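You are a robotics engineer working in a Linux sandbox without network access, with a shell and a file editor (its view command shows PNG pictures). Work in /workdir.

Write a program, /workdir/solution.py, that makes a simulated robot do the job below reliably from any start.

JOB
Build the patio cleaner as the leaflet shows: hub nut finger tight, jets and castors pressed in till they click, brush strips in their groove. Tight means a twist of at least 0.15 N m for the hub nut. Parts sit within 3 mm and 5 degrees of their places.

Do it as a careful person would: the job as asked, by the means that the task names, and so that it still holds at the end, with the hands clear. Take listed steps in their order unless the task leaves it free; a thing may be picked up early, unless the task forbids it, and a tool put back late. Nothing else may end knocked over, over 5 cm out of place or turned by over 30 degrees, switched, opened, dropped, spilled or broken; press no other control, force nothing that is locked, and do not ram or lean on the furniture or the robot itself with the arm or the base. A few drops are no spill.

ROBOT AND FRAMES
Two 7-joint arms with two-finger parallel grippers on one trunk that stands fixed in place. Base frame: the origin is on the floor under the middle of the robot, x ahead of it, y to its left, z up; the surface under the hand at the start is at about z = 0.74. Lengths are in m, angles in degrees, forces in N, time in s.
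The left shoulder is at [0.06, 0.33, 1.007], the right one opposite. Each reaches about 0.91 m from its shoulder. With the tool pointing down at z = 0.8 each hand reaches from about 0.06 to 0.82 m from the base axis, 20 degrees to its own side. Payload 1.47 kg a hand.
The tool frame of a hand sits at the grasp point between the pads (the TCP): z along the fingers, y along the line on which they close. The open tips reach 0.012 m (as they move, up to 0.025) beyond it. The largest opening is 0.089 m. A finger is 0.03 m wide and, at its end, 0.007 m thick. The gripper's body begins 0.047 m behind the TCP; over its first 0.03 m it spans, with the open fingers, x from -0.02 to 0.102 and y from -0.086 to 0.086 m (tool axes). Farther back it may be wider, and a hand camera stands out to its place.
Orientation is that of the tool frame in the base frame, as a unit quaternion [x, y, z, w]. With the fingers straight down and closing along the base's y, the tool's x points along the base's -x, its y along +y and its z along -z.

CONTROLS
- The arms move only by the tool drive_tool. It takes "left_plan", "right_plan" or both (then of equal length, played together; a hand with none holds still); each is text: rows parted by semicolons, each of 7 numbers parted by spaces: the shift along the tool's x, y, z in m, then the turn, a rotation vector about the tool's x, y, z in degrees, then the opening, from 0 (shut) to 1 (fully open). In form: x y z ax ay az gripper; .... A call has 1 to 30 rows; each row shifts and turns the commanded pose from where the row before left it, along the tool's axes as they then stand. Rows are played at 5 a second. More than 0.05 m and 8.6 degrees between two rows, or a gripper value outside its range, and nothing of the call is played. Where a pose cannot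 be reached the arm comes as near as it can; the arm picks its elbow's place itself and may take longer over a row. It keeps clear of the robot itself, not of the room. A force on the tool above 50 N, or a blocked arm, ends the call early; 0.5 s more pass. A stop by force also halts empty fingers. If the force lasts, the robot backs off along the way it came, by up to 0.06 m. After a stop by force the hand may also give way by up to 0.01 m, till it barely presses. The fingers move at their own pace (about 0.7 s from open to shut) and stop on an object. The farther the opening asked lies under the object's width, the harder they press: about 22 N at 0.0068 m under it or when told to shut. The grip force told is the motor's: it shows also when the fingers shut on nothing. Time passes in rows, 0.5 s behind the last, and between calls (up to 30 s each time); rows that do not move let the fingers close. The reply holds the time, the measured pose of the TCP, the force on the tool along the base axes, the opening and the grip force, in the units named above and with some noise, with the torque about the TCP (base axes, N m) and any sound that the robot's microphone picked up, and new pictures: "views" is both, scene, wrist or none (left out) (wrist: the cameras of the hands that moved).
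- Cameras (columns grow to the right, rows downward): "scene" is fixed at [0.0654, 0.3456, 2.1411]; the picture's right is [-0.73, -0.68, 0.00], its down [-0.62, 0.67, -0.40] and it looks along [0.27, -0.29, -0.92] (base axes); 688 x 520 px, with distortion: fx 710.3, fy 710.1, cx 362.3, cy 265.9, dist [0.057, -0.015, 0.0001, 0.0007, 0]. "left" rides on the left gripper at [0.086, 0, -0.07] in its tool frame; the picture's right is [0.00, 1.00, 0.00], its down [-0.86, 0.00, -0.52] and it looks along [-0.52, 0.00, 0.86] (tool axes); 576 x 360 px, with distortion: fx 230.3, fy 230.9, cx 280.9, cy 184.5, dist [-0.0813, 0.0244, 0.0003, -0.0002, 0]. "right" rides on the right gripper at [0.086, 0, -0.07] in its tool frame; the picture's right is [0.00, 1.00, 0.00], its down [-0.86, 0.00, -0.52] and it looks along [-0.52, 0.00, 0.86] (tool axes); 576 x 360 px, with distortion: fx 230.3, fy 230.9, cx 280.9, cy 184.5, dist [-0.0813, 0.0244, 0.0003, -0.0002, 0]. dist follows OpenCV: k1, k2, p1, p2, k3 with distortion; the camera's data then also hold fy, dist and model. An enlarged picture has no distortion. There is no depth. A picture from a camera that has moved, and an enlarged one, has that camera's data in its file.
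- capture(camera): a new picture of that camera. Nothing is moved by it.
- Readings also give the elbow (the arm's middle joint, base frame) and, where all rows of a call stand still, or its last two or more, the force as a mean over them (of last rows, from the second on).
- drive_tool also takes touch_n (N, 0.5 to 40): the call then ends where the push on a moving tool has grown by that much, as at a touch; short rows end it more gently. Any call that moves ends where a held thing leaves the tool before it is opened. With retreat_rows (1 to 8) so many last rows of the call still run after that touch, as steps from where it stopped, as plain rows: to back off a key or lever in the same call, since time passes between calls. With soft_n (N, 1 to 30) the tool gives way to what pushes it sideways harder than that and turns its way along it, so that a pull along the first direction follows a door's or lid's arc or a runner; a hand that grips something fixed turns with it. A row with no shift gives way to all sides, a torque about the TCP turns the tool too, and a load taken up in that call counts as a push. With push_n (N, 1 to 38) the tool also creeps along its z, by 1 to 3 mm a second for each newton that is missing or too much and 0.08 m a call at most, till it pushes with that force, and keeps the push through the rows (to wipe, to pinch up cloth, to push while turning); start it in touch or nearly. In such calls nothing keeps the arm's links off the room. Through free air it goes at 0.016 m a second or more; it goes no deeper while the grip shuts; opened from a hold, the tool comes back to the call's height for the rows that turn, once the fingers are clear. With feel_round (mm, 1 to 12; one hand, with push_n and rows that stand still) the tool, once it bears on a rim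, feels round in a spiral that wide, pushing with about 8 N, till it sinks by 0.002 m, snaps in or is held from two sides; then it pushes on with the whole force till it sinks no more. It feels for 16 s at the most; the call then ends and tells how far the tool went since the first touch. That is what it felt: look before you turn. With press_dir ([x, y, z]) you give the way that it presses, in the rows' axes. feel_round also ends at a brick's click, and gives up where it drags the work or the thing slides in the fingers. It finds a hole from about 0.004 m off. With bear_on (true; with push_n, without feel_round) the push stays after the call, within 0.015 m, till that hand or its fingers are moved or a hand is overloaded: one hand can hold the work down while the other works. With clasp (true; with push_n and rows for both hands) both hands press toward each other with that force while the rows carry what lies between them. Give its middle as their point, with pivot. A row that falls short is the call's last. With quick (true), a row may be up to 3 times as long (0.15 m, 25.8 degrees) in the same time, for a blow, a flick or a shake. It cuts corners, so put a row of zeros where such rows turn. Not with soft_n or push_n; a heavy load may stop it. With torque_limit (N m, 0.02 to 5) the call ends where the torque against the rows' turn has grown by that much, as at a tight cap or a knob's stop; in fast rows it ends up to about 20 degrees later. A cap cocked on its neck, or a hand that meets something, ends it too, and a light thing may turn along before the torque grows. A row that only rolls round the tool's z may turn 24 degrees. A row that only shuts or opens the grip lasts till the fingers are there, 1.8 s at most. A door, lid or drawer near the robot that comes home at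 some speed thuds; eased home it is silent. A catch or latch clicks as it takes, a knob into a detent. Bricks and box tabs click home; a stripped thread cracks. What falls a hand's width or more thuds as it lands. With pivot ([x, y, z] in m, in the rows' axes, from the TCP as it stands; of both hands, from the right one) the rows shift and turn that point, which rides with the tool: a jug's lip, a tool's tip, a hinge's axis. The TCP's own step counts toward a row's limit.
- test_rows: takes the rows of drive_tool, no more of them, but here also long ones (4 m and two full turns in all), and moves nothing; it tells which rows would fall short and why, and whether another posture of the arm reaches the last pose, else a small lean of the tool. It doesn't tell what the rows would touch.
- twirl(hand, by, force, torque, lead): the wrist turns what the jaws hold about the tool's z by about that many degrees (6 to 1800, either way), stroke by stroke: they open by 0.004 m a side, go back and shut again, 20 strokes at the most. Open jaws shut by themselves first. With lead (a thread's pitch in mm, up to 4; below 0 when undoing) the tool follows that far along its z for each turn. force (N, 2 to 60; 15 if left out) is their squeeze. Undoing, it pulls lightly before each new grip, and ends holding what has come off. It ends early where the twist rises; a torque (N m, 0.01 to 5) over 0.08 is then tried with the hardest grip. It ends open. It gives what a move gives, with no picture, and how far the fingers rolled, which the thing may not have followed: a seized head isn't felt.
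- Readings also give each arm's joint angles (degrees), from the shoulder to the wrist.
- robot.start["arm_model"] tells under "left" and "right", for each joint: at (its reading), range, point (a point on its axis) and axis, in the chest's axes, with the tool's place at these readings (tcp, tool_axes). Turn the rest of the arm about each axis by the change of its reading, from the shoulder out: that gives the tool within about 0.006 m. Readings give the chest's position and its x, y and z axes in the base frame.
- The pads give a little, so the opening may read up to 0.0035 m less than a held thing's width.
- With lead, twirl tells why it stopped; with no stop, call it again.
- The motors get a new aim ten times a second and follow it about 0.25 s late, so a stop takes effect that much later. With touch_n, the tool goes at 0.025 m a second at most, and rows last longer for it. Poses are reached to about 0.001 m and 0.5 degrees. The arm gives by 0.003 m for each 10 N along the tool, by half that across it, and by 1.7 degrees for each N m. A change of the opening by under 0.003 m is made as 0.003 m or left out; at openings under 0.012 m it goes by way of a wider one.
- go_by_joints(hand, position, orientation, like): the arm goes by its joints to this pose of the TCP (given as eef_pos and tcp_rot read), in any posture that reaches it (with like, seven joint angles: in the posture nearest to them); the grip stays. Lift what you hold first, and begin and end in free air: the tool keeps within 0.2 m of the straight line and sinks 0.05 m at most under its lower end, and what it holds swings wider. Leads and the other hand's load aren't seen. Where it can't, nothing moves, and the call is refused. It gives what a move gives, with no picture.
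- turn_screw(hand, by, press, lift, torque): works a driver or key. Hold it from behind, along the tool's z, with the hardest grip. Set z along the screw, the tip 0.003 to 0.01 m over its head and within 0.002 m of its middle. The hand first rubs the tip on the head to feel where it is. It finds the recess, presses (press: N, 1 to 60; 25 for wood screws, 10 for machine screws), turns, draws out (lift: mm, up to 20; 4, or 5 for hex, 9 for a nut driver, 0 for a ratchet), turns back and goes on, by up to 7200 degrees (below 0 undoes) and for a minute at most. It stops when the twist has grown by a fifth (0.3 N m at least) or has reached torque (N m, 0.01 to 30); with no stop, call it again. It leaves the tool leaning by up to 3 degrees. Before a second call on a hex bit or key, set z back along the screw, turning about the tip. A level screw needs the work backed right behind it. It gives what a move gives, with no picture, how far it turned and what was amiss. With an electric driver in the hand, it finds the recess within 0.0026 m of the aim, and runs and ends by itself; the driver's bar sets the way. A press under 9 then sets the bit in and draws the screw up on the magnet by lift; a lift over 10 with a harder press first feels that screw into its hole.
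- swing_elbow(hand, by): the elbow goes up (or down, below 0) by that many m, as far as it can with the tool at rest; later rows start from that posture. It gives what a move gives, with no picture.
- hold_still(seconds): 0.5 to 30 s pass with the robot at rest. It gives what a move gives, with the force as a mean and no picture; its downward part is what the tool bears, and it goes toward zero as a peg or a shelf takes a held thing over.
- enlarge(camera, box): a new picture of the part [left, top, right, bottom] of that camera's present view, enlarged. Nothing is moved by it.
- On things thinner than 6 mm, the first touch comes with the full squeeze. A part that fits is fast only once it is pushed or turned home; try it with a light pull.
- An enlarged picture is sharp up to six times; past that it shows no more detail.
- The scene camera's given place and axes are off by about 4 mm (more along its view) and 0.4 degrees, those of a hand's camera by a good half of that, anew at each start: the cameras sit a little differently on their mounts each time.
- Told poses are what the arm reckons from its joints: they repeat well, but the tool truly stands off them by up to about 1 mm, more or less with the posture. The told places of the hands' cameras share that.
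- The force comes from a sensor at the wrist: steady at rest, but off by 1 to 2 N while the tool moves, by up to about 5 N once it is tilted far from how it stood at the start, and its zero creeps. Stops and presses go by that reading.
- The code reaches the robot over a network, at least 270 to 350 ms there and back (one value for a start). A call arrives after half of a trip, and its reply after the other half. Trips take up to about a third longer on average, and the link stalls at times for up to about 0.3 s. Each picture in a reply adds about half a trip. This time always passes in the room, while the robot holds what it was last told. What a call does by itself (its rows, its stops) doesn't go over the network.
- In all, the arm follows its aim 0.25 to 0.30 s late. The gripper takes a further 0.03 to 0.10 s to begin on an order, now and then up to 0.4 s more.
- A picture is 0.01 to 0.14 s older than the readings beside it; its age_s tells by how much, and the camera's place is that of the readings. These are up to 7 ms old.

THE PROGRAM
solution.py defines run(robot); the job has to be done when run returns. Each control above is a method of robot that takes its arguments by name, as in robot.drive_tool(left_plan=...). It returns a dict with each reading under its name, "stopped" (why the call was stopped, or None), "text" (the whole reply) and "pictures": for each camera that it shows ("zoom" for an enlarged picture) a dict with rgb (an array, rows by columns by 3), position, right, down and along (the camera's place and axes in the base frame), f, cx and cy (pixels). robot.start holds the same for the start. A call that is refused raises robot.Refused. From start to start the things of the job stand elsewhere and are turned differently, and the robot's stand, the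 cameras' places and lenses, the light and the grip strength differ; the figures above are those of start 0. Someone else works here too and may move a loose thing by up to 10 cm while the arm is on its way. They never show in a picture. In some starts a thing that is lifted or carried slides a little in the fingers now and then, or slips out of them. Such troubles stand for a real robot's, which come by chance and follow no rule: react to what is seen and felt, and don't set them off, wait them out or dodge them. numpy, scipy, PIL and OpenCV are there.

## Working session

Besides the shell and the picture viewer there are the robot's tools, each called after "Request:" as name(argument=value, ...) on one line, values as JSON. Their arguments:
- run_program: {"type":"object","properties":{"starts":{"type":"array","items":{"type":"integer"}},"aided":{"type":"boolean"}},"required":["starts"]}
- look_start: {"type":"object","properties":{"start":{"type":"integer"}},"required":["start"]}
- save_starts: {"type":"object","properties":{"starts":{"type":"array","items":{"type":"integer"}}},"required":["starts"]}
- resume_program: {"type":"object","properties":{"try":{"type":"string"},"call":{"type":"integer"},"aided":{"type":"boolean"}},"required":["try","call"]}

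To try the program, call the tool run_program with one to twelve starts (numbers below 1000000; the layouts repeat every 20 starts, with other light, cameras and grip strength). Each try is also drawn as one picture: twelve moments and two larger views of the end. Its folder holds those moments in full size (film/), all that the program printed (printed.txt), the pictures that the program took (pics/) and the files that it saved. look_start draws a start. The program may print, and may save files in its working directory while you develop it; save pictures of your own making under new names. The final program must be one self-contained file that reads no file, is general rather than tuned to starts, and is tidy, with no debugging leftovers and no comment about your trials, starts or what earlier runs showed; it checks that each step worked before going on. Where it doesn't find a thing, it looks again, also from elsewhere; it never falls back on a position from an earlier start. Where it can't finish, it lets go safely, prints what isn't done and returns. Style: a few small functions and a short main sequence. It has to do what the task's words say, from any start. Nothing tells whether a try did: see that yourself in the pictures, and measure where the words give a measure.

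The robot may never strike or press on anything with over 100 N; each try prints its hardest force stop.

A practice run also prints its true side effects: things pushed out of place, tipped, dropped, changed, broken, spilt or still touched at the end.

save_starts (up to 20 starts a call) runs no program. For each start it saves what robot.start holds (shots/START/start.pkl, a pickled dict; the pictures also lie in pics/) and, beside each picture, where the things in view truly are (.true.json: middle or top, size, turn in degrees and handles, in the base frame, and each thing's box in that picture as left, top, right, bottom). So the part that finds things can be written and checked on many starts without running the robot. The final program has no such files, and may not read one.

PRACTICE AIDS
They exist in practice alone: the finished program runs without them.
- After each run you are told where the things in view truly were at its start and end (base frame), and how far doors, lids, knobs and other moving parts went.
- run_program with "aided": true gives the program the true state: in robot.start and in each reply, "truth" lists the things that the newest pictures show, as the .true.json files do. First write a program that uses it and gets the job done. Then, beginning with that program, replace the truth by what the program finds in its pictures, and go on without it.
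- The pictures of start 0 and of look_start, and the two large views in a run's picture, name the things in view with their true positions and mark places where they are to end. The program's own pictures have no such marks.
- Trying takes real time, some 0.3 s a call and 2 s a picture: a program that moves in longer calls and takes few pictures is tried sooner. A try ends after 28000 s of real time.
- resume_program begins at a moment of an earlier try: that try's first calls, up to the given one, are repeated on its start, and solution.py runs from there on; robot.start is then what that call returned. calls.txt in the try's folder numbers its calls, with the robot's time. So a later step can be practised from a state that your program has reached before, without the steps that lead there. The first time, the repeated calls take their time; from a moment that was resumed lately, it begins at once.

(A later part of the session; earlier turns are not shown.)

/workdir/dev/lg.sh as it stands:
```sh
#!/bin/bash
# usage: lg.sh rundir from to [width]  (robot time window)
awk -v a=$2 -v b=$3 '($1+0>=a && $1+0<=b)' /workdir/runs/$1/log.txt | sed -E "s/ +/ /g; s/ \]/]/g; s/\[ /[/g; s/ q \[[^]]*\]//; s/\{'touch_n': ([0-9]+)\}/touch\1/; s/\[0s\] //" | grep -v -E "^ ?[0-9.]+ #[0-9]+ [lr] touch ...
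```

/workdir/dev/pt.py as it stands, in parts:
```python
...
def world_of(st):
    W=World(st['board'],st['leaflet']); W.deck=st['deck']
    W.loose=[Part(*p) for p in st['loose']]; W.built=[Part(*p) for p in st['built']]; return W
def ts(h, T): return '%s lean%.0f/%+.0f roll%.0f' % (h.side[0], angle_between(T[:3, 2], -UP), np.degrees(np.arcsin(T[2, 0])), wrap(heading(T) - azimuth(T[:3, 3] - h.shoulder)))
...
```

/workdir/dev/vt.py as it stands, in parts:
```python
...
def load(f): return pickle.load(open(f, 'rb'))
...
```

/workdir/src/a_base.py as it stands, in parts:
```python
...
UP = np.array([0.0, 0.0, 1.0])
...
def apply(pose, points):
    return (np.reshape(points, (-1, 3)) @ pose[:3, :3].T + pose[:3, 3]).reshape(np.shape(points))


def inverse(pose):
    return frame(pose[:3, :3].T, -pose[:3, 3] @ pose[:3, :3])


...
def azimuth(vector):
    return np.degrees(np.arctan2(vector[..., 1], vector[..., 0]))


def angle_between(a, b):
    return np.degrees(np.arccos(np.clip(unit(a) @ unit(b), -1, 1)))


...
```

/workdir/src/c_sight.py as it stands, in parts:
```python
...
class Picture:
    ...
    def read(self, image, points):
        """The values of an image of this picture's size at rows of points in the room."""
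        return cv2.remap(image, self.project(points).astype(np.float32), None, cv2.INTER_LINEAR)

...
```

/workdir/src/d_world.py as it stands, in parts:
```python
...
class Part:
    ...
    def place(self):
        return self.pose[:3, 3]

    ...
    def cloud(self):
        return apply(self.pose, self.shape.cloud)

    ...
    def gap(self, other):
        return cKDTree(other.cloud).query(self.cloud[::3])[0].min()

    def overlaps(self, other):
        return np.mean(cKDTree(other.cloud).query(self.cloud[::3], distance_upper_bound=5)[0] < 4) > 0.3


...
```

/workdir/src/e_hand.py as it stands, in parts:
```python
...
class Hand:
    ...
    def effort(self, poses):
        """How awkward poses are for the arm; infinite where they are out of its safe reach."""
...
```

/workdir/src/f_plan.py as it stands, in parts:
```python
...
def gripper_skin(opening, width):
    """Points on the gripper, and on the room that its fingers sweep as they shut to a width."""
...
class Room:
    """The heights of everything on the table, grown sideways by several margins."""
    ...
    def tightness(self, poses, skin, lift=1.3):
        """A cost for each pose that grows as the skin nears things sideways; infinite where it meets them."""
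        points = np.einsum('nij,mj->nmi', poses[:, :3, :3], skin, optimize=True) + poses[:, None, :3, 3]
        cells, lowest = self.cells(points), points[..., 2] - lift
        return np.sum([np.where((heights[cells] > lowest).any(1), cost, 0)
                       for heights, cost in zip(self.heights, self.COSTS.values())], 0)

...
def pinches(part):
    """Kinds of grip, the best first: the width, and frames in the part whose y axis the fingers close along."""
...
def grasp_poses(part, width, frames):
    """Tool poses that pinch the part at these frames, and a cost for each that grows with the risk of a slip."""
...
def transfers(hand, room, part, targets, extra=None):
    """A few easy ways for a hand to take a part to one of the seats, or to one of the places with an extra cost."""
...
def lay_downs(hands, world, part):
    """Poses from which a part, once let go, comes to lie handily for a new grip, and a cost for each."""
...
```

```bash
cd /workdir; cat src/c_sight.py src/e_hand.py
```

```text
# ---------------------------------------------------------------- fitting shapes to pictures

MOUNT = frame(origin=(85.7, 0, -69.9)) @ turn('y', -31.15) @ turn('z', 90)
TRIALS = np.random.default_rng(0).normal(size=(100, 6)).repeat(2, 0) * np.tile([[1], [-1]], (100, 1))


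def ramp(values, low, high):
    return np.clip((values - low) / (high - low), 0, 1)


class Picture:
    """An enlarged picture of a hand's camera, with the poses of that camera and of the tool."""

    def __init__(self, data, mount=MOUNT, grey=None):
        axes = Rotation.from_matrix(np.array([data['right'], data['down'], data['along']]).T).as_matrix()
        self.tool = frame(axes, 1000 * np.array(data['position'])) @ inverse(MOUNT)
        self.camera = self.tool @ mount
        self.eye = self.camera[:3, 3]
        self.focal, self.centre = data['f'], np.array([data['cx'], data['cy']])
        sharp, soft = (cv2.GaussianBlur(data['rgb'].astype(np.float32), (0, 0), blur) + 12 for blur in (1, 5))
        self.slope = [cv2.Sobel(sharp, -1, dx, 1 - dx) / 8 / soft for dx in (1, 0)]
        self.log = np.log(sharp)
        red, light, blue = np.moveaxis(self.log - (np.log(140) if grey is None else grey), -1, 0).astype(np.float32)
        red, blue = red - light, blue - light
        plain = ramp(red, -0.22, -0.1) * ramp(red, 0.4, 0.25) * ramp(blue, -0.35, -0.2) * ramp(blue, 0.2, 0.1)
        self.density = self.focal / (self.eye[2] - BOARD)
        lighter = light - cv2.blur(light, (int(50 * self.density),) * 2)
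        glare = ramp(sharp[..., :2].min(-1), 250, 262)
        self.colours = {'red': ramp(red, 0.3, 0.55), 'teal': ramp(red, -0.15, -0.3), 'dark': -light,
                        'blue': ramp(blue, 0.12, 0.25) * ramp(red, -0.4, -0.28),
                        'brass': np.maximum(ramp(blue, -0.25, -0.42), 0.7 * glare),
                        'black': plain * ramp(light, -0.45, -0.8),
                        'grey': plain * ramp(np.minimum(lighter, light + 0.6), -0.05, -0.2),
                        'white': plain * ramp(lighter, 0.08, 0.25)}

    def from_tool(self):
        """The same picture with the tool's frame in place of the base's."""
        other = copy.copy(self)
        other.camera = inverse(self.tool) @ self.camera
        other.eye = other.camera[:3, 3]
        return other

    def project(self, points, camera=None):
        local = apply(inverse(self.camera if camera is None else camera), points)
        return self.focal / local[..., 2:] * local[..., :2] + self.centre

    def onto(self, pixels, height):
        """Where the rays through these pixels reach a height."""
        rays = (np.asarray(pixels) - self.centre) / self.focal @ self.camera[:3, :2].T + self.camera[:3, 2]
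        return self.eye + rays * (height - self.eye[2]) / rays[..., 2:]

    def shows(self, points):
        pixels = self.project(points)
        return np.all((pixels > 2) & (pixels < np.array(self.log.shape[1::-1]) - 3), -1)

    def read(self, image, points):
        """The values of an image of this picture's size at rows of points in the room."""
        return cv2.remap(image, self.project(points).astype(np.float32), None, cv2.INTER_LINEAR)

    def blot(self, points, names):
        """Clears these colours where the points of a known thing cover the picture."""
        pixels = self.project(points[self.shows(points)]).round().astype(int)
        covered = np.zeros(self.log.shape[:2], np.uint8)
        covered[pixels[:, 1], pixels[:, 0]] = 1
        covered = cv2.dilate(covered, np.ones((int(4 * self.density) | 1,) * 2))
        for name in names:
            self.colours[name][covered > 0] = 0

    def contrast(self, pixels, normals):
        """How clear an edge (0 to 1) runs across each normal at its row of pixels."""
        across, down = (cv2.remap(slope, pixels.astype(np.float32), None, cv2.INTER_LINEAR) for slope in self.slope)
        nx, ny = normals[:, 0, None, None], normals[:, 1, None, None]
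        strength = np.maximum(length(across * nx + down * ny) - 0.7 * length(across * ny - down * nx), 0)
        return strength / (strength + 0.04)


def probe_edges(picture, shape, pose, offsets):
    """For each edge point: how a change of pose shifts it sideways, and the contrast at sideways offsets."""
    points, directions = shape.edges(apply(inverse(pose), picture.eye))
    points, directions = apply(pose, points), directions @ pose[:3, :3].T
    inside = picture.shows(points)
    if not inside.any():
        return np.zeros((1, 6)), np.zeros((1, len(offsets)))
    points, directions, pixels = points[inside], directions[inside], picture.project(points[inside])
    across = unit(np.cross(directions, points - picture.eye))
    normals = unit(picture.project(points + 0.1 * directions) - pixels)[:, ::-1] * [1, -1]
    strides = normals * ((picture.project(points + across) - pixels) * normals).sum(1, keepdims=True)
    return (np.c_[across, np.radians(np.cross(points - pose[:3, 3], across))],
            picture.contrast(pixels[:, None] + strides[:, None] * offsets[:, None], normals))


def probe_all(pictures, shape, pose, offsets):
    return map(np.vstack, zip(*[probe_edges(picture, shape, pose, offsets) for picture in pictures]))


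def snap(pictures, shape, pose, span):
    """The pose, shifted by up to the span each way to where most edges agree."""
    slopes, clear = probe_all(pictures, shape, pose, np.linspace(-2, 2, 97) * span)
    steps = np.mgrid[-24:25:4, -24:25:4, -24:25:4].reshape(3, -1).T
    columns = np.rint(48 + steps @ slopes[:, :3].T).astype(int)
    agreement = ndimage.maximum_filter1d(clear, 3, 1)[np.arange(len(clear)), columns].mean(1)
    return shift(*steps[np.argmax(agreement - 0.001 * length(steps))] * span / 24) @ pose


def fit(pictures, shape, guess, doubt, span=0, reaches=(1.5, 1.5, 0.8, 0.5, 0.4)):
    """Moves a pose till the shape's edges lie on the pictures' edges; gives it and how clear those are.

    The doubt about the guess is (mm, degrees), or six such figures for the base's axes.
    """
    pose = snap(pictures, shape, guess, span) if span else guess
    stiffness = 1 / np.repeat(doubt, 6 // len(doubt)) ** 2
    for reach in reaches:
        offsets = np.linspace(-2, 2, 33) * reach
        slopes, clear = probe_all(pictures, shape, pose, offsets)
        clear *= (clear == ndimage.maximum_filter1d(clear, 3, 1)) * np.exp(-0.5 * (offsets / reach) ** 2)
        gaps, clear, noise, step = offsets[clear.argmax(1)], clear.max(1), 0.1 + 0.3 * reach, np.zeros(6)
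        for tolerance in (4 * noise, 2 * noise, noise, noise):
            weights = clear / (1 + ((gaps - slopes @ step) / tolerance) ** 2) * 60 * len(pictures) / len(gaps) / noise ** 2
            step = np.linalg.solve(slopes.T * weights @ slopes + np.diag(stiffness),
                                   slopes.T @ (weights * gaps) - stiffness * difference(guess, pose))
        pose = stepped(pose, step)
    return pose, shape.gain * clear.mean()


def colour_match(picture, shape, pose, steps, stride=1):
    """For each step from a pose: how much painted face shows its colour, and how much is in view."""
    eye = apply(inverse(pose), picture.eye - steps[:, :3].mean(0))
    match, area, turns = np.zeros(len(steps)), np.full(len(steps), 1e-9), np.radians(steps[:, 3:])
    for colour, points, normals in shape.paints:
        seen = np.flatnonzero(((eye - points) * normals).sum(1) > 0)[::stride]
        seen = seen[shape.seen(points[seen], eye)]
        if len(seen):
            arms, normals, toward = (v[seen] @ pose[:3, :3].T for v in (points, normals, unit(eye - points)))
            weights = np.maximum((normals * toward).sum(1) + turns @ np.cross(normals, toward).T, 0)
            swings = (turns @ np.cross(np.eye(3)[:, None], arms).reshape(3, -1)).reshape(len(steps), -1, 3)
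            moved = pose[:3, 3] + steps[:, None, :3] + arms + swings
            match += (weights * picture.read(picture.colours[colour], moved)).sum(1)
            area += weights.sum(1)
    return match, area


def settle(pictures, shape, guess, doubt):
    """Moves a pose by trial till the shape's paint covers most of its colours in the pictures."""
    pose, doubt = guess, np.repeat(doubt, 6 // len(doubt))
    for size in (1, 0.8, 0.6, 0.4, 0.3, 0.2):
        steps = TRIALS * doubt * size
        match, area = np.sum([colour_match(picture, shape, pose, steps) for picture in pictures], 0)
        gain = (match - 0.45 * area) / area.mean() - 0.01 * (((difference(guess, pose) + steps) / doubt) ** 2).sum(1)
        pose = stepped(pose, steps[np.argsort(gain)[-12:]].mean(0))
    return pose


def judge(pictures, shape, guess, doubt, **options):
    """Like fit, but rated by edges, by colours and by how much of the shape is in the pictures."""
    pose, clear = fit(pictures, shape, guess, doubt, **options)
    match, area = np.sum([colour_match(p, shape, pose, np.zeros((1, 6))) for p in pictures], 0)
    shown = np.mean([picture.shows(apply(pose, shape.cloud[::9])) for picture in pictures])
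    return pose, clear * ramp(match[0] / area[0], -0.2, 0.75) * np.sqrt(shown)


def best_of(results):
    return max(results, key=lambda result: result[1], default=(None, 0))



# ---------------------------------------------------------------- the hands

UPPER_ARM, FOREARM, WRIST_OFFSET, TOOL_LENGTH, FULL_OPENING = 297.7, 351.2, 76, 246.8, 89


def downward(yaw):
    """The tool pointing down, with its camera toward this azimuth."""
    return turn('z', yaw) @ turn('x', 180)


def lean(pose):
    return swing(-UP, pose[:3, 2])


def heading(pose):
    """The yaw that a tool would have if it were set upright by the shortest way."""
    return np.degrees(np.arctan2(pose[..., 1, 0] + pose[..., 0, 1], pose[..., 0, 0] - pose[..., 1, 1]))


def fingertips(width):
    """How far the fingers reach beyond the TCP at an opening."""
    return np.sqrt(55 ** 2 - (width / 2 - 9) ** 2) - 30


def corner_angle(a, b, opposite):
    return np.arccos((a * a + b * b - opposite * opposite) / (2 * a * b))


class Hand:
    """One arm with its gripper and camera.

    The aim is the pose that it was last told to take. A held part has its pose in the tool's frame.
    """

    def __init__(self, robot, side):
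        self.robot, self.side, self.sign = robot, side, 1 if side == 'left' else -1
        self.shoulder = np.array([60, 330 * self.sign, 1007])
        self.rest = shift(230, 530 * self.sign, 1030) @ downward(45 * self.sign)
        self.lens, self.mount, self.grey = robot.start['pictures'][side], MOUNT, None
        self.held, self.clicked, self.setbacks = None, False, []
        self.note(robot.start)
        self.aim, self.opening = self.pose, self.width

    def note(self, reply):
        self.reply, self.width = reply, 1000 * reply[self.side + '_grip_width']
        self.angles = np.array(reply[self.side + '_joint angles'])
        self.clicked |= 'heard: snap' in reply['text'] or 'heard: click' in reply['text']
        self.pose = frame(Rotation.from_quat(reply[self.side + '_tcp_rot']).as_matrix(),
                          1000 * np.array(reply[self.side + '_eef_pos']))
        if self.width < 2:
            self.held = None

    def send(self, control, **arguments):
        """Uses a control of the robot and notes the reply; tells whether the call ran to its end."""
        try:
            self.note(getattr(self.robot, control)(**arguments))
        except self.robot.Refused:
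            return False
        return not self.reply['stopped'] and 'out of reach' not in self.reply['text']

    def posture(self, poses):
        """The joint angles that reach poses with the elbow upright, and the wrist's place from the shoulder."""
        axis = poses[..., :3, 2]
        flange = poses[..., :3, 3] - self.shoulder - TOOL_LENGTH * axis
        hinge = unit(np.cross(flange, axis))
        for _ in range(5):
            wrist = flange + WRIST_OFFSET * np.cross(hinge, axis)
            span = np.clip(length(wrist), 60, UPPER_ARM + FOREARM - 1)
            bearing, polar = np.radians(azimuth(wrist)), np.arccos(unit(wrist)[..., 2])
            upper = polar - corner_angle(UPPER_ARM, span, FOREARM) - 0.177
            lower = polar + corner_angle(FOREARM, span, UPPER_ARM) + 0.223
            forearm = np.stack([np.sin(lower) * np.cos(bearing), np.sin(lower) * np.sin(bearing), np.cos(lower)], -1)
            hinge = unit(np.cross(forearm, axis))
        twist, bend, roll = (np.arctan2((np.cross(a, b) * pivot).sum(-1), (a * b).sum(-1)) for a, b, pivot in (
            (np.cross(UP, forearm), hinge, forearm), (forearm, axis, hinge), (hinge, -poses[..., :3, 1], axis)))
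        angles = np.stack([bearing, upper, 0 * upper, lower - upper, twist, bend, roll], -1)
        return np.degrees(angles) * np.resize([-self.sign, 1], 7), wrist

    def effort(self, poses):
        """How awkward poses are for the arm; infinite where they are out of its safe reach."""
        angles, wrist = self.posture(poses)
        twist, bend, roll = np.abs(np.moveaxis(angles, -1, 0)[4:])
        slant = angle_between(poses[..., :3, 2], -UP)
        reach, ahead = length(wrist), wrist[..., 0]
        from_other_arm = np.hypot(ahead - 40, np.maximum(self.sign * wrist[..., 1] + 630, 0))
        margins = np.array([(638 - reach) / 40, (reach - 150) / 40, (ahead - 80) / 50, (from_other_arm - 240) / 40,
                            (120 - twist) / 50, (bend - 12) / 10, (155 - roll) / 30, (73 - slant) / 5])
        effort = (slant / 25) ** 2 + slant / 30 + (roll / 90) ** 2 + 4 * (np.maximum(1 - margins, 0) ** 2).sum(0)
        for pose in self.setbacks:
            effort += 8 * np.all(np.abs(poses - pose)[..., :2, :] < (0.3, 0.3, 0.3, 12), (-2, -1))
        return np.where(margins.min(0) > 0, effort, np.inf)

    def winding(self, pose, angles):
        """A pose's heading, counted on past half a turn where these joint angles have wound the wrist so far."""
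        bearing = azimuth(pose[:3, 3] - TOOL_LENGTH * pose[:3, 2] - self.shoulder)
        rough = bearing + self.sign * (angles[4] * np.cos(np.radians(angles[5])) + angles[6])
        return rough + wrap(heading(pose) - rough)

    def route(self, goals, stride=45, angle=8.3):
        """Poses in small steps from the aim through the goals, by ways that the wrist has room for."""
        poses, yaw = [self.aim], self.winding(self.aim, self.angles)
        for goal in goals:
            start, roll = poses[-1], wrap(heading(goal) - yaw)
            if abs(roll) > 20:
                roll = self.winding(goal, self.posture(goal)[0]) - yaw
            a, b, path = lean(start), lean(goal), goal[:3, 3] - start[:3, 3]
            midway = (a + b) / 2 * (a @ b > 0)
            tilt = 2 * max(length(a - midway), length(b - midway))
            for share in np.linspace(0, 1, 2 + int(max(length(path) / stride, (tilt + abs(roll)) / angle)))[1:]:
                leaning = midway + abs(2 * share - 1) * ((a if share < 0.5 else b) - midway)
                poses.append(nudge(np.r_[start[:3, 3] + share * path, leaning]) @ downward(yaw + share * roll))
            yaw += roll
        return poses[1:]

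    def plan(self, poses):
        steps = [difference(np.eye(4), inverse(a) @ b) for a, b in zip([self.aim, *poses], poses)]
        rows = [(*step[:3] / 1000, *step[3:], self.opening / FULL_OPENING) for step in steps]
        return {self.side + '_plan': '; '.join(' '.join(f'{value:.5f}' for value in row) for row in rows)}

    def can_reach(self, *goals):
        try:
            return 'fall short' not in self.robot.test_rows(**self.plan(self.route(goals, 600, 45)))['text']
        except self.robot.Refused:
            return False

    def drive(self, poses, **options):
        """Goes through the poses; tells whether it got to the last."""
        for first in range(0, len(poses), 30):
            if not self.send('drive_tool', **self.plan(poses[first:first + 30]), **options):
                self.aim = self.pose
                return False
            self.aim = poses[first:first + 30][-1]
        return True

    def move(self, *goals, stride=45, **options):
        return self.drive(self.route(goals, stride), **options)

    def catch_up(self):
        """Waits till the arm has caught up with its aim."""
        for _ in range(4):
            if length(difference(self.aim, self.pose)) < 2 or not self.drive([self.aim] * 2):
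                break

    def call(self, control, **arguments):
        finished = self.send(control, hand=self.side, **arguments)
        self.aim = self.pose
        return finished

    def unwind(self, pose):
        """Goes by the joints to a pose high over the table, in the upright posture."""
        self.call('go_by_joints', position=list(pose[:3, 3] / 1000), like=list(self.posture(pose)[0]),
                  orientation=list(Rotation.from_matrix(pose[:3, :3]).as_quat()))

    def grip(self, opening):
        if self.opening != min(opening, FULL_OPENING):
            self.opening = min(opening, FULL_OPENING)
            self.drive([self.aim])

    def is_parked(self):
        return length(self.aim[:3, 3] - self.rest[:3, 3]) < 20

    def holds(self, width):
        return self.opening == 0 and abs(self.width - width) < 3.5

    def push(self, force, seconds, **options):
        """Presses down; a hard push is aimed a little inward, because the arm gives outward under it."""
        way = -UP - 0.2 * (force > 10) * unit((self.aim[:3, 3] - self.shoulder) * (1, 1, 0))
        self.drive([self.aim] * round(5 * seconds), push_n=force, press_dir=list(unit(way) @ self.aim[:3, :3]), **options)
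        self.aim = self.pose

    def picture(self, points):
        """An enlarged picture of the room that these points span."""
        local = apply(inverse(self.aim @ self.mount), points)
        lens, size = self.lens, np.array(self.lens['rgb'].shape[1::-1])
        matrix = np.array([[lens['f'], 0, lens['cx']], [0, lens['fy'], lens['cy']], [0, 0, 1]])
        rays = np.c_[np.clip(local[:, :2] / np.maximum(local[:, 2:], 1), -1.4, 1.4), np.ones(len(local))]
        pixels = cv2.projectPoints(rays, np.zeros(3), np.zeros(3), matrix, np.array(lens['dist']))[0][:, 0]
        half = size / 2 * np.clip(np.max(np.ptp(pixels, axis=0) / size), 1 / 5, 1)
        middle = np.clip((pixels.min(0) + pixels.max(0)) / 2, half, size - half)
        reply = self.robot.enlarge(camera=self.side, box=[round(v) for v in np.r_[middle - half, middle + half]])
        picture = Picture(reply['pictures']['zoom'], self.mount, self.grey)
        self.aim = picture.tool
        return picture
```

```bash
cd /workdir; dev/lg.sh 013_start16 0 300 220; ls runs/013_start16 | head -50
```

```text
 11.7 find_workplace z2 #5 [2s] [547.7 53.9] [762.7 57.9] -8
 38.4 calibrate z5 #16 [-0.1 2.7 -0.5 -0.2 -0. -0.1] deck [545 51 779] err [-0.1 0.6 0.] tilt 0/0 yaw -0.2/-90.0
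 109.5 calibrate z14 #40 [-0.8 -1.3 0.2 0.1 -0.1 0.1] deck [546 48 779] err [0.6 -1.6 -0.] tilt 0/0 yaw -0.4/-90.0
 133.2 scan z17 #46 [41s] str(701,364)0.65 nut(562,-256)0.60 jet(679,-137)0.60 str(508,287)0.60 cas(664,-318)0.59 cas(686,-221)0.58 sle(384,-251)0.54 str(581,333)0.53 cas(536,-102)0.51 jet(579,-302)0.50 bea(392,-86)0.49 
 163.7 inspect z19 #57 [2s] strip [717 363 756] err [-0.2 0.1 0.9] tilt 90/92 yaw -93.1/-93.0 q0.60
 163.7 choose_way z19 #57 [1s] NONE
 180.1 shove z19 #62 [1s] strip from [701.3 363.8 743.6] by [9.3 -34.8 0.] q1.0
 190.1 inspect z21 #67 [3s] strip [720 333 756] err [-0.2 0.3 1.1] tilt 90/92 yaw -104.1/-104.0 q0.63
 190.1 choose_way z21 #67 [1s] NONE
 207.4 shove z21 #72 [1s] strip from [704.7 337. 743.9] by [0. -36. 0.] q1.0
 217.7 inspect z23 #77 [4s] strip [718 293 756] err [-0.6 0.6 1.1] tilt 90/92 yaw -105.4/-105.0 q0.64
 217.7 choose_way z23 #77 [1s] NONE
 235.6 shove z23 #82 [1s] strip from [703.4 296.7 743.8] by [0. -36. 0.] q1.0
 246.6 inspect z25 #87 [4s] strip [716 257 756] err [0.2 0.2 0.9] tilt 90/92 yaw -110.2/-110.0 q0.65
 246.6 choose_way z25 #87 [1s] NONE
 264.3 shove z25 #92 strip from [701.6 262.5 743.7] by [0. -36. 0.] q1.0
 275.5 inspect z27 #97 [3s] strip [716 239 755] err [0. -0.2 0.3] tilt 90/92 yaw -120.5/-120.0 q0.61
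 275.5 choose_way z27 #97 [1s] NONE
 291.1 shove z27 #102 strip from [702.6 246.7 743.1] by [18. 31.2 0.] q1.0
calls.txt
deck044.pkl
deck048.pkl
deck053.pkl
deck057.pkl
deck062.pkl
deck066.pkl
film
film.png
held043.pkl
held052.pkl
held061.pkl
insp018.pkl
insp020.pkl
insp022.pkl
insp024.pkl
insp026.pkl
insp028.pkl
insp030.pkl
insp032.pkl
insp034.pkl
insp038.pkl
insp040.pkl
insp049.pkl
insp058.pkl
insp076.pkl
insp080.pkl
insp084.pkl
insp088.pkl
insp092.pkl
insp096.pkl
insp100.pkl
insp104.pkl
insp108.pkl
insp112.pkl
insp116.pkl
insp120.pkl
insp124.pkl
log.txt
pics
printed.txt
solution.py
state0180.pkl
state0213.pkl
state0241.pkl
state0397.pkl
tile006.pkl
tile007.pkl
tile008.pkl
tile009.pkl
```

```bash
cd /workdir; cat dev/pt.py dev/pd.py dev/pl.py; cat dev/trace.py dev/only.py dev/wrap.py dev/mk.sh
```

```text
"""planner test on surveyed worlds"""
exec(open('/workdir/dev/pl.py').read())
from multiprocessing import Pool
L.other,H.other=H,L
class FR:
    Refused=ValueError
Hand.can_reach=lambda s,*g: True
def take_turn(h,w): pass
def world_of(st):
    W=World(st['board'],st['leaflet']); W.deck=st['deck']
    W.loose=[Part(*p) for p in st['loose']]; W.built=[Part(*p) for p in st['built']]; return W
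def ts(h, T): return '%s lean%.0f/%+.0f roll%.0f' % (h.side[0], angle_between(T[:3, 2], -UP), np.degrees(np.arcsin(T[2, 0])), wrap(heading(T) - azimuth(T[:3, 3] - h.shoulder)))
def surveyed(d):
    name=os.path.basename(d); fs=sorted(glob.glob(d+'/tile*.pkl'))[:9]
    cache='/workdir/dev/cache_%s.pkl'%name
    if not os.path.exists(cache):
        st=load(fs[-1]); W=World(st['deck'],st['leaflet'])
        for f in fs: W.add(find_parts([zp(name,int(f[-7:-4]))],W,list(STANCES)))
        pickle.dump(dict(deck=W.deck,board=W.board,leaflet=W.leaflet,loose=[(p.kind,p.pose,p.quality) for p in W.loose],built=[]),open(cache,'wb'))
    W=world_of(load(cache)); T=[t for f in fs for t in load(d+'/z'+f[-7:])['truth'] or []]
    dk=[t for t in T if 'deck' in t['name']]
    if dk: W.lay_out(shift(*np.array(dk[0]['centre'][:2])*1000,BOARD)@turn('z',azimuth(W.deck[:3,0])))
    for p in W.loose:
        c=apply(p.pose,MID[p.kind]); m=[t for t in T if p.kind in t['name'] and length(np.array(t['centre'])*1000-c)<15]
        if not m: continue
        t=m[0]; ax=p.pose[:3,2]; want=t['tilt']
        if abs(want-angle_between(ax,UP))>90 and p.kind not in LYING: want=180-want
        p.pose=shift(*np.array(t['centre'])*1000-c)@about(c,rotation(unit(swing(UP,ax))*(want-angle_between(ax,UP))))@p.pose
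    return W
def simulate(W,verbose=True):
    out=[]; tmax=0
    for kind in COUNTS:
        for _ in range(COUNTS[kind]):
            s=''
            for attempt in range(5):
                known=[p for p in W.loose if p.kind==kind]
                if not known: s+='MISSING'; break
                p=known[0]; W.loose.remove(p); t0=time.process_time(); way=choose_way((L,H),W,p,4+2*attempt); tmax=max(tmax,time.process_time()-t0)
                if not way:
                    h=min((L,H),key=lambda h:length(p.place-h.shoulder)); paths,c=shoves(h,W,p); st,_,en=paths[c.argmin()]; d=(en-st)[:3,3]
                    s+='SHOVE(%s t%.0f at %s c%.0f az%.0f tip%.0f) '%(p.kind,angle_between(p.pose[:3,2],UP),apply(inverse(W.board),p.place).round(),c.min(),azimuth(d),st[2,3]-fingertips(0))
                    q=Part(p.kind,shift(*d*.9)@p.pose); W.add([Part(p.kind,W.rested(q) if c.min()<np.inf else p.pose)]); continue
                end=Part(p.kind,way.end@inverse(way.start)@p.pose)
                if way.to_seat:
                    s+='%.0f'%way.cost+(' (%s)'%ts(way.hand,way.end) if way.cost>9 else ''); W.built.append(Part(kind,inverse(W.deck)@W.seat_of(end))); break
                s+='RELAY %s c%.0f t%.0f>%.0f w%.0f %s > '%(p.kind[:3],way.cost,angle_between(p.pose[:3,2],UP),angle_between(end.pose[:3,2],UP),way.width,ts(way.hand,way.start))
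                W.snags.append(p.middle); W.add([Part(p.kind,W.rested(end))])
            out.append(kind[:3]+':'+s)
            if not W.built or W.built[-1].kind!=kind: W.built.append(Part(kind,W.free_seats(kind)[0]))
    return 'tmax %.0f '%tmax+' | '.join(out)
def one(d):
    cv2.setNumThreads(1); return os.path.basename(d)+' '+simulate(surveyed(d))
if __name__=='__main__':
    with Pool(2) as P:
        for r in P.imap(one,sorted(sum([glob.glob('/workdir/runs/'+g) for g in sys.argv[1].split(',')],[]))): print(r,flush=True)
exec(open('/workdir/dev/pt.py').read().split("if __name__")[0])
def why(name,kind,idx=None):
    W=surveyed('/workdir/runs/'+name)
    for n,p in enumerate([p for p in W.loose if p.kind==kind]):
        if idx is not None and n!=idx: continue
        W.loose.remove(p); room=Room(W)
        print(name,kind,n,'at',apply(inverse(W.board),p.place).round(),'abs',p.place.round(),'tilt %.0f az %.0f'%(angle_between(p.pose[:3,2],UP),azimuth(p.pose[:3,2])),'lowest %.1f'%p.cloud[:,2].min(),'q%.2f'%p.quality,[(o.kind,round(p.gap(o))) for o in W.loose if p.gap(o)<45])
        for width,frames in pinches(p):
            st,r=grasp_poses(p,width,frames)
            if not len(st): print('   w',width,'none'); continue
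            t=room.tightness(st,gripper_skin(width+3.5,width))
            print('   w %.0f'%width,len(st),'free',np.isfinite(t).sum(),[(h.side,np.isfinite(h.effort(st)).sum(),np.isfinite(h.effort(st)+t).sum()) for h in (L,H)])
        W.loose.append(p)
if __name__=='__main__':
    for a in eval(sys.argv[1]): why(*a)
exec(open('/workdir/dev/vt.py').read())
for f in sorted(glob.glob('/workdir/src/[e-g]_*.py')): exec(compile(open(f).read(), f, 'exec'))
class R: start=load('/workdir/shots/15/start.pkl')
L,H=Hand(R,'left'),Hand(R,'right')
def FK(h,q):
    s=-h.sign
    return shift(*h.shoulder)@turn('z',s*q[0])@turn('y',q[1])@turn('z',s*q[2])@shift(52.5,0,293)@turn('y',q[3])@shift(-77.5,0,342.5)@turn('z',s*q[4])@turn('y',q[5])@shift(-76,0,246.8)@turn('z',s*q[6]+180)


_PREV = {}
def trace(name, show):
    f = globals()[name]
    def g(*a, **k):
        t0 = time.process_time(); _PREV[name + '_in'] = copy.copy(getattr(a[0], 'held', None)); r = f(*a, **k)
        try: msg = show(r, *a, **k)
        except Exception as e: msg = 'SHOWERR %r' % e
        if msg is not None: log('%s z%d #%d [%.0fs]' % (name, SPY[0].k, SPY[0].n, time.process_time() - t0), msg)
        return r
    globals()[name] = g
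def state(world): return dict(deck=world.deck, board=world.board, leaflet=world.leaflet, loose=[(p.kind, p.pose, p.quality) for p in world.loose], built=[(p.kind, p.pose, p.quality) for p in world.built])
def _toolstr(h, T): return '%s %s lean %.0f cam%+.0f roll %.0f' % (h.side[0], T[:3, 3].round().astype(int), angle_between(T[:3, 2], -UP), np.degrees(np.arcsin(T[2, 0])), wrap(heading(T) - azimuth(T[:3, 3] - h.shoulder)))
def _insp(r, h, w, p):
    keep('insp%03d' % (SPY[0].k - 1), kind=p.kind, pose=p.pose, found=r and r.pose, **state(w))
    return 'NONE for %s %s q%.2f' % (p.kind, p.place.round(), p.quality) if r is None else '%s q%.2f' % (versus(r.kind, r.pose), r.quality)
def _fp(r, pics, w, kinds):
    if len(pics) == 1: keep('tile%03d' % pics[0].k, **state(w))
def _mh(r, h):
    g = _PREV['measure_held_in']
    keep('held%03d' % SPY[0].k, kind=g.kind, guess=g.pose, pose=h.held.pose, width=h.width)
    return '%s q%.2f slide %s' % (versus(g.kind, h.aim @ h.held.pose), _PREV['fit'][1], difference(g.pose, h.held.pose))
def _cw(r, hs, w, p, *a):
    if r is None: return 'NONE'
    return 'c%.1f %s w%.0f+%.0f in hand %s%s' % (r.cost, _toolstr(r.hand, r.start), r.width, r.opening - r.width, apply(inverse(r.start) @ p.pose, GRIPPED[p.kind][0] * UP), '' if r.to_seat else ' RELAY ' + _toolstr(r.hand, r.end))
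_fit = fit
def fit(*a, **k):
    _PREV['fit'] = _fit(*a, **k); return _PREV['fit']
trace('find_workplace', lambda r, h: r and '%s %s %.0f' % (r.deck[:2, 3], r.leaflet[:2, 3], azimuth(r.leaflet[:3, 0])))
trace('calibrate', lambda r, *a: '%s %s' % (difference(MOUNT, r[0]), versus('deck', r[2])))
trace('find_parts', _fp)
trace('scan', lambda r, h, w, *a: ' '.join('%s(%d,%d)%.2f' % (p.kind[:3], *p.place[:2], p.quality) for p in w.loose))
trace('inspect', _insp)
trace('choose_way', _cw)
trace('pick', lambda r, h, w, p, g: '%s w%.1f fit q%.2f d %s' % ('ok' if h.held else 'FAILED', h.width, _PREV['fit'][1], difference(p.pose, _PREV['fit'][0])))
trace('measure_held', _mh)
trace('follow_deck', lambda r, w, pics, *a: (keep('deck%03d' % pics[-1].k, ks=[p.k for p in pics], **state(w)), '%s %s' % (r, versus('deck', w.deck, pics[-1].truth)))[1])
trace('line_up', lambda r, h, *a: 'LOST' if r is None else _toolstr(h, r))
trace('lower_in', lambda r, h, end, *a: '%s off %s' % (r, h.aim[:3, 3] - end[:3, 3]))
trace('lay_down', lambda r, h, w: 'LOST' if r is None else '%s %s tilt %.0f %s' % (r.kind, r.place, angle_between(r.pose[:3, 2], UP), _toolstr(h, h.aim)))
trace('shove', lambda r, h, w, p: '%s from %s by %s q%.1f' % (p.kind, p.place, r.place - p.place, r.quality))
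_let_go = let_go
def let_go(hand, back=0):
    if not back or hand.held.kind not in ('strip', 'bearing'): return _let_go(hand, back)
    part, hand.held = Part(hand.held.kind, hand.aim @ hand.held.pose), None
    def snap_(tag):
        aim = hand.aim; hand.picture(room_of(part.cloud, 15)); hand.aim = aim
        log('  release', tag, 'z%d' % SPY[0].k, _toolstr(hand, hand.pose), 'w%.1f' % hand.width, versus(part.kind, part.pose))
    snap_('before'); hand.grip(hand.width + 8); snap_('opened')
    clear = hand.aim @ shift(0, 0, -back)
    hand.move(clear, raised(clear, 15), stride=6); snap_('back')
    hand.move(raised(hand.aim, 40))
    return part
trace('press_home', lambda r, *a: r)
trace('screw_down', lambda r, *a: r)
trace('look_at_seat', lambda r, h, w, p: '%s q%.2f off %s %s' % (versus(r.kind, r.pose), r.quality, r.place - w.seat_of(r)[:3, 3], ['bar %.1f' % azimuth(p.pose[:3, 0]) for p in w.built if p.kind == 'bar' and r.kind == 'jet']))
trace('travel', lambda r, h, w, g: None if r else 'SHORT %s miss %s q %s' % (_toolstr(h, g), difference(g, h.pose), np.round(h.angles).astype(int)))
def _inst(r, hs, w, k):
    _PREV['hands'], _PREV['world'] = hs, w
    keep('state%04d' % SPY[0].n, cal=[(h.mount, h.grey) for h in hs], **state(w)); return '======== %s %s' % (k, r)
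trace('install', _inst)
_run = run
def run(robot):
    try: _run(Spy(robot))
    except Exception:
        import traceback; log(traceback.format_exc())
    finally:
        T = robot.capture(camera='scene').get('truth') or []
        log('END', SPY[0].n, [(t['name'].split()[-1], t['centre'], t['yaw'], t['tilt']) for t in T if 'deck' in t['name'] or 'bar' in t['name']])

_install = install
def install(hands, world, kind):
    return _install(hands, world, kind) if kind == 'strip' else True


# ======== dev wrapper
import pickle, time, builtins
np.set_printoptions(precision=1, suppress=True, linewidth=220)
LOG = open('log.txt', 'w')
def log(*a):
    builtins.print('%6.1f' % (SPY[0].t if SPY else 0), *a, file=LOG, flush=True)
SPY = []
MID = {'castor': (0, 0, 6), 'jet': (0, 0, 1.5), 'bearing': (0, 0, 5), 'sleeve': (0, 0, 5), 'nut': (0, 0, 6.5), 'bar': (0, 0, 8), 'strip': (0, -12.3, 15.5), 'deck': (0, 0, 29)}
PLAIN = ('eef_pos', 'tcp_rot', 'ft_force', 'torque', 'grip_width', 'gripper_force', 'joint angles', 'elbow')
class Spy:
    def __init__(s, robot):
        s.r, s.start, s.Refused, s.n, s.k, s.t, s.truth = robot, robot.start, robot.Refused, 0, 0, 0, []
        SPY.append(s)
    def __getattr__(s, name):
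        def f(**kw):
            try: r = getattr(s.r, name)(**kw)
            except s.Refused as e: log('   REFUSED', name, e); raise
            s.n += 1; s.t = r.get('t', s.t) or s.t
            if name == 'enlarge':
                s.k += 1; s.truth = r.get('truth') or []; r['pictures']['zoom']['truth'] = s.truth; r['pictures']['zoom']['k'] = s.k
                return r
            side = kw.get('hand') or ('left' if 'left_plan' in kw else 'right')
            extra = ['touched' if 'changed by as much' in l else l[:150] for l in r['text'].split('\n') if not l.startswith(('chest', 't:')) and l.split(':')[0].split('_', 1)[-1] not in PLAIN and 'joints allow' not in l and 'mean force' not in l and 'stops so far' not in l and 'every row is in reach' not in l]
            opts = {k: v for k, v in kw.items() if 'plan' not in k and k not in ('hand', 'press_dir', 'position', 'like', 'orientation')}
            if name == 'test_rows':
                if extra: log('   #%d test_rows' % s.n, extra[:1])
            elif (extra or opts) and name != 'swing_elbow':
                log('   #%d %s %s' % (s.n, side[0], name if name != 'drive_tool' else ''), opts, np.array(r[side + '_eef_pos']) * 1000, 'w%.1f' % (r[side + '_grip_width'] * 1000), 'F', np.array(r[side + '_ft_force']), 'q', np.round(r[side + '_joint angles']).astype(int), extra)
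            return r
        return f
def versus(kind, pose, truth=None):
    c = apply(pose, MID[kind]); T = [t for t in (SPY[0].truth if truth is None else truth) if kind in t['name']]
    if not T: return '%s %s (no truth)' % (kind, c)
    t = min(T, key=lambda t: length(np.array(t['centre']) * 1000 - c))
    return '%s %s err %s tilt %.0f/%d yaw %.1f/%.1f' % (kind, c.round().astype(int), c - np.array(t['centre']) * 1000, angle_between(pose[:3, 2], UP), t['tilt'], azimuth(pose[:3, 0]), t['yaw'])
_init = Picture.__init__
def _pinit(s, data, mount=MOUNT, grey=None):
    _init(s, data, mount, grey); s.truth = data.get('truth'); s.k = data.get('k')
    d = {k: v for k, v in data.items()}; d['mount'], d['grey'] = mount, grey
    pickle.dump(d, open('z%03d.pkl' % s.k, 'wb'))
Picture.__init__ = _pinit
def keep(name, **kw): pickle.dump(kw, open(name + '.pkl', 'wb'))
#!/bin/bash
# usage: mk.sh lib exp  -> solution.py
cat "$@" > /workdir/solution.py; python3 -m py_compile /workdir/solution.py
```

View /workdir/runs/013_start16/film.png

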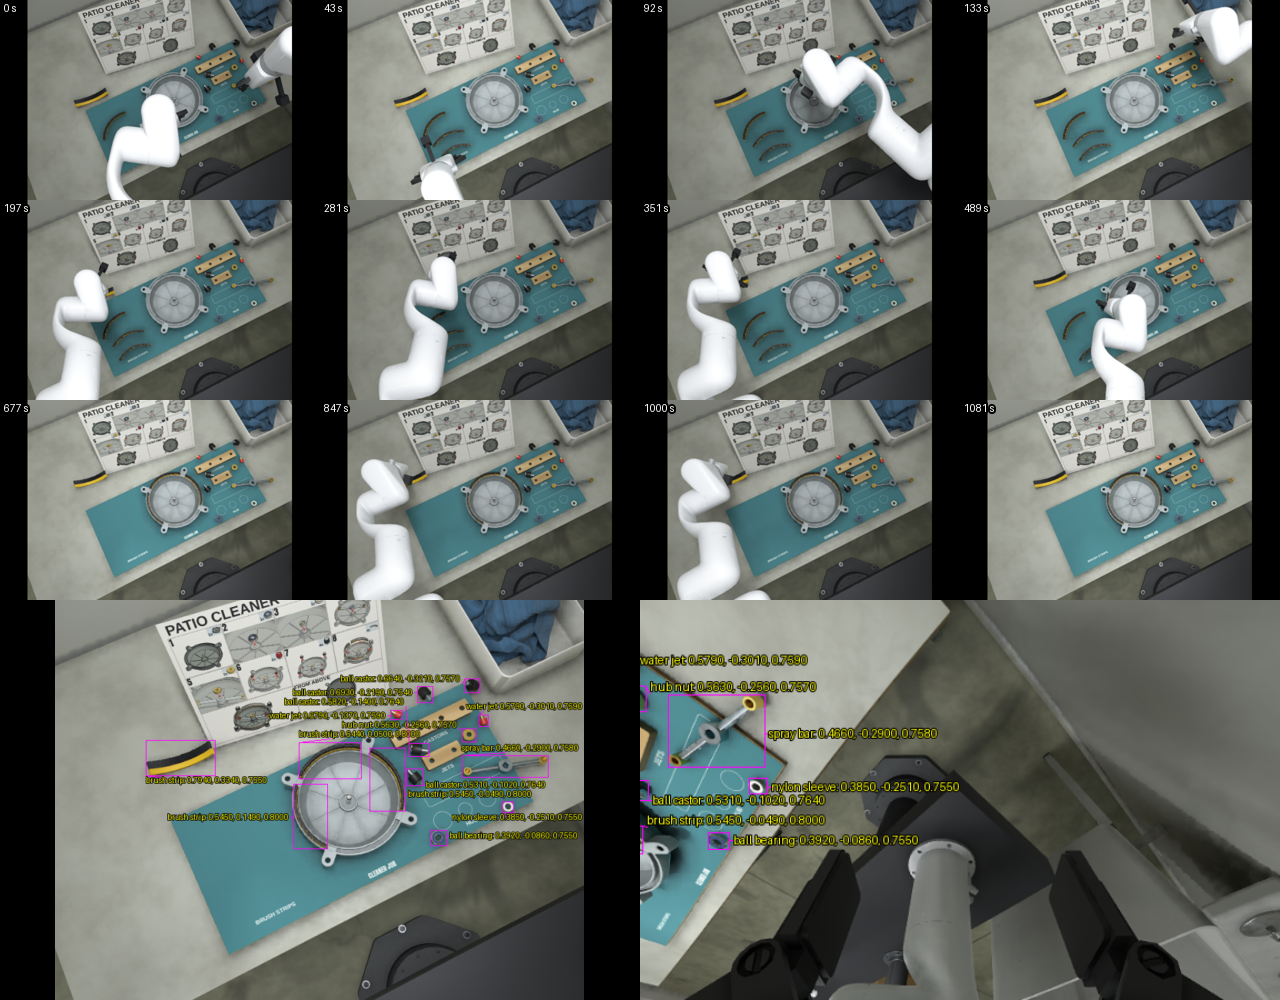

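```bash
cd /workdir; cat > dev/p1.py <<'E'
exec(open('/workdir/dev/pt.py').read().split("if __name__")[0])
def why(W,p):
    room=Room(W)
    print(p.kind,'at',apply(inverse(W.board),p.place).round(),'abs',p.place.round(),'tilt %.0f az %.0f'%(angle_between(p.pose[:3,2],UP),azimuth(p.pose[:3,2])),'lowest %.1f'%p.cloud[:,2].min(),'q%.2f'%p.quality,[(o.kind,round(p.gap(o))) for o in W.loose if p.gap(o)<45])
    for width,frames in pinches(p):
        st,r=grasp_poses(p,width,frames)
        if not len(st): print('   w',width,'none'); continue
        t=room.tightness(st,gripper_skin(width+3.5,width))
        print('   w %.0f'%width,len(st),'free',np.isfinite(t).sum(),[(h.side,np.isfinite(h.effort(st)).sum(),np.isfinite(h.effort(st)+t).sum()) for h in (L,H)])
    targets,extra=lay_downs((L,H),W,p); print('targets',len(targets),np.sort(extra)[:5])
    for h in (L,H):
        ws=transfers(h,room,p,targets,extra); print(h.side,[(round(w.cost),ts(h,w.start),ts(h,w.end)) for w in ws[:3]])
def from_insp(f):
    st=load(f); W=world_of(st); p=Part(st['kind'],st['found'])
    W.loose=[o for o in W.loose if not (o.kind==p.kind and o.overlaps(p))]
    return W,p
if __name__=='__main__':
    for f in sys.argv[1:]: why(*from_insp('/workdir/runs/'+f))
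E
OMP_NUM_THREADS=1 python3 dev/p1.py 013_start16/insp018.pkl 013_start16/insp020.pkl; grep -A2 "inspect" runs/013_start15/log.txt | head -8 | cut -c1-250
```

```text
strip at [155. 314.  -6.] abs [701. 364. 744.] tilt 90 az -3 lowest 739.8 q1.00 []
   w 7.6 none
   w 31 210 free 0 [('left', np.int64(210), np.int64(0)), ('right', np.int64(0), np.int64(0))]
targets 480 [2.03 2.03 2.05 2.05 2.05]
left []
right []
strip at [159. 287.  -6.] abs [705. 337. 744.] tilt 90 az -14 lowest 740.0 q1.00 []
   w 7.6 none
   w 31 210 free 0 [('left', np.int64(210), np.int64(0)), ('right', np.int64(0), np.int64(0))]
targets 480 [2.13 2.13 2.15 2.15 2.15]
left []
right []
 158.3 inspect z19 #51 [2s] strip [613 229 755] err [-0.4 -0.7 -0. ] tilt 90/91 yaw 107.5/108.0 q0.62
 158.3 choose_way z19 #52 [1s] c24.4 l [613 229 786] lean 0 cam+0 roll -62 w31+10 in hand [-0.  -5.5 19.1] RELAY l [442 328 784] lean 55 cam+0 roll 0
 172.2    #58 l  {'touch_n': 4} [613.9 230.3 786.5] w40.7 F [-0.2 -0.3  0.1] q [-30  43  46 103 -38  52 -38] []
--
 203.9 inspect z25 #73 [2s] strip [443 348 756] err [-0.3 -0.4  0.2] tilt 0/0 yaw -178.5/-179.0 q0.55
 203.9 choose_way z25 #74 [0s] c0.1 l [443 335 778] lean 0 cam+0 roll 1 w8+10 in hand [-0.   0.  16.8]
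 217.3    #80 l  {'touch_n': 4} [443.7 336.1 777.7] w17.6 F [0.  0.  0.1] q [-15   6  14 147  -4  28   4] []
--
```

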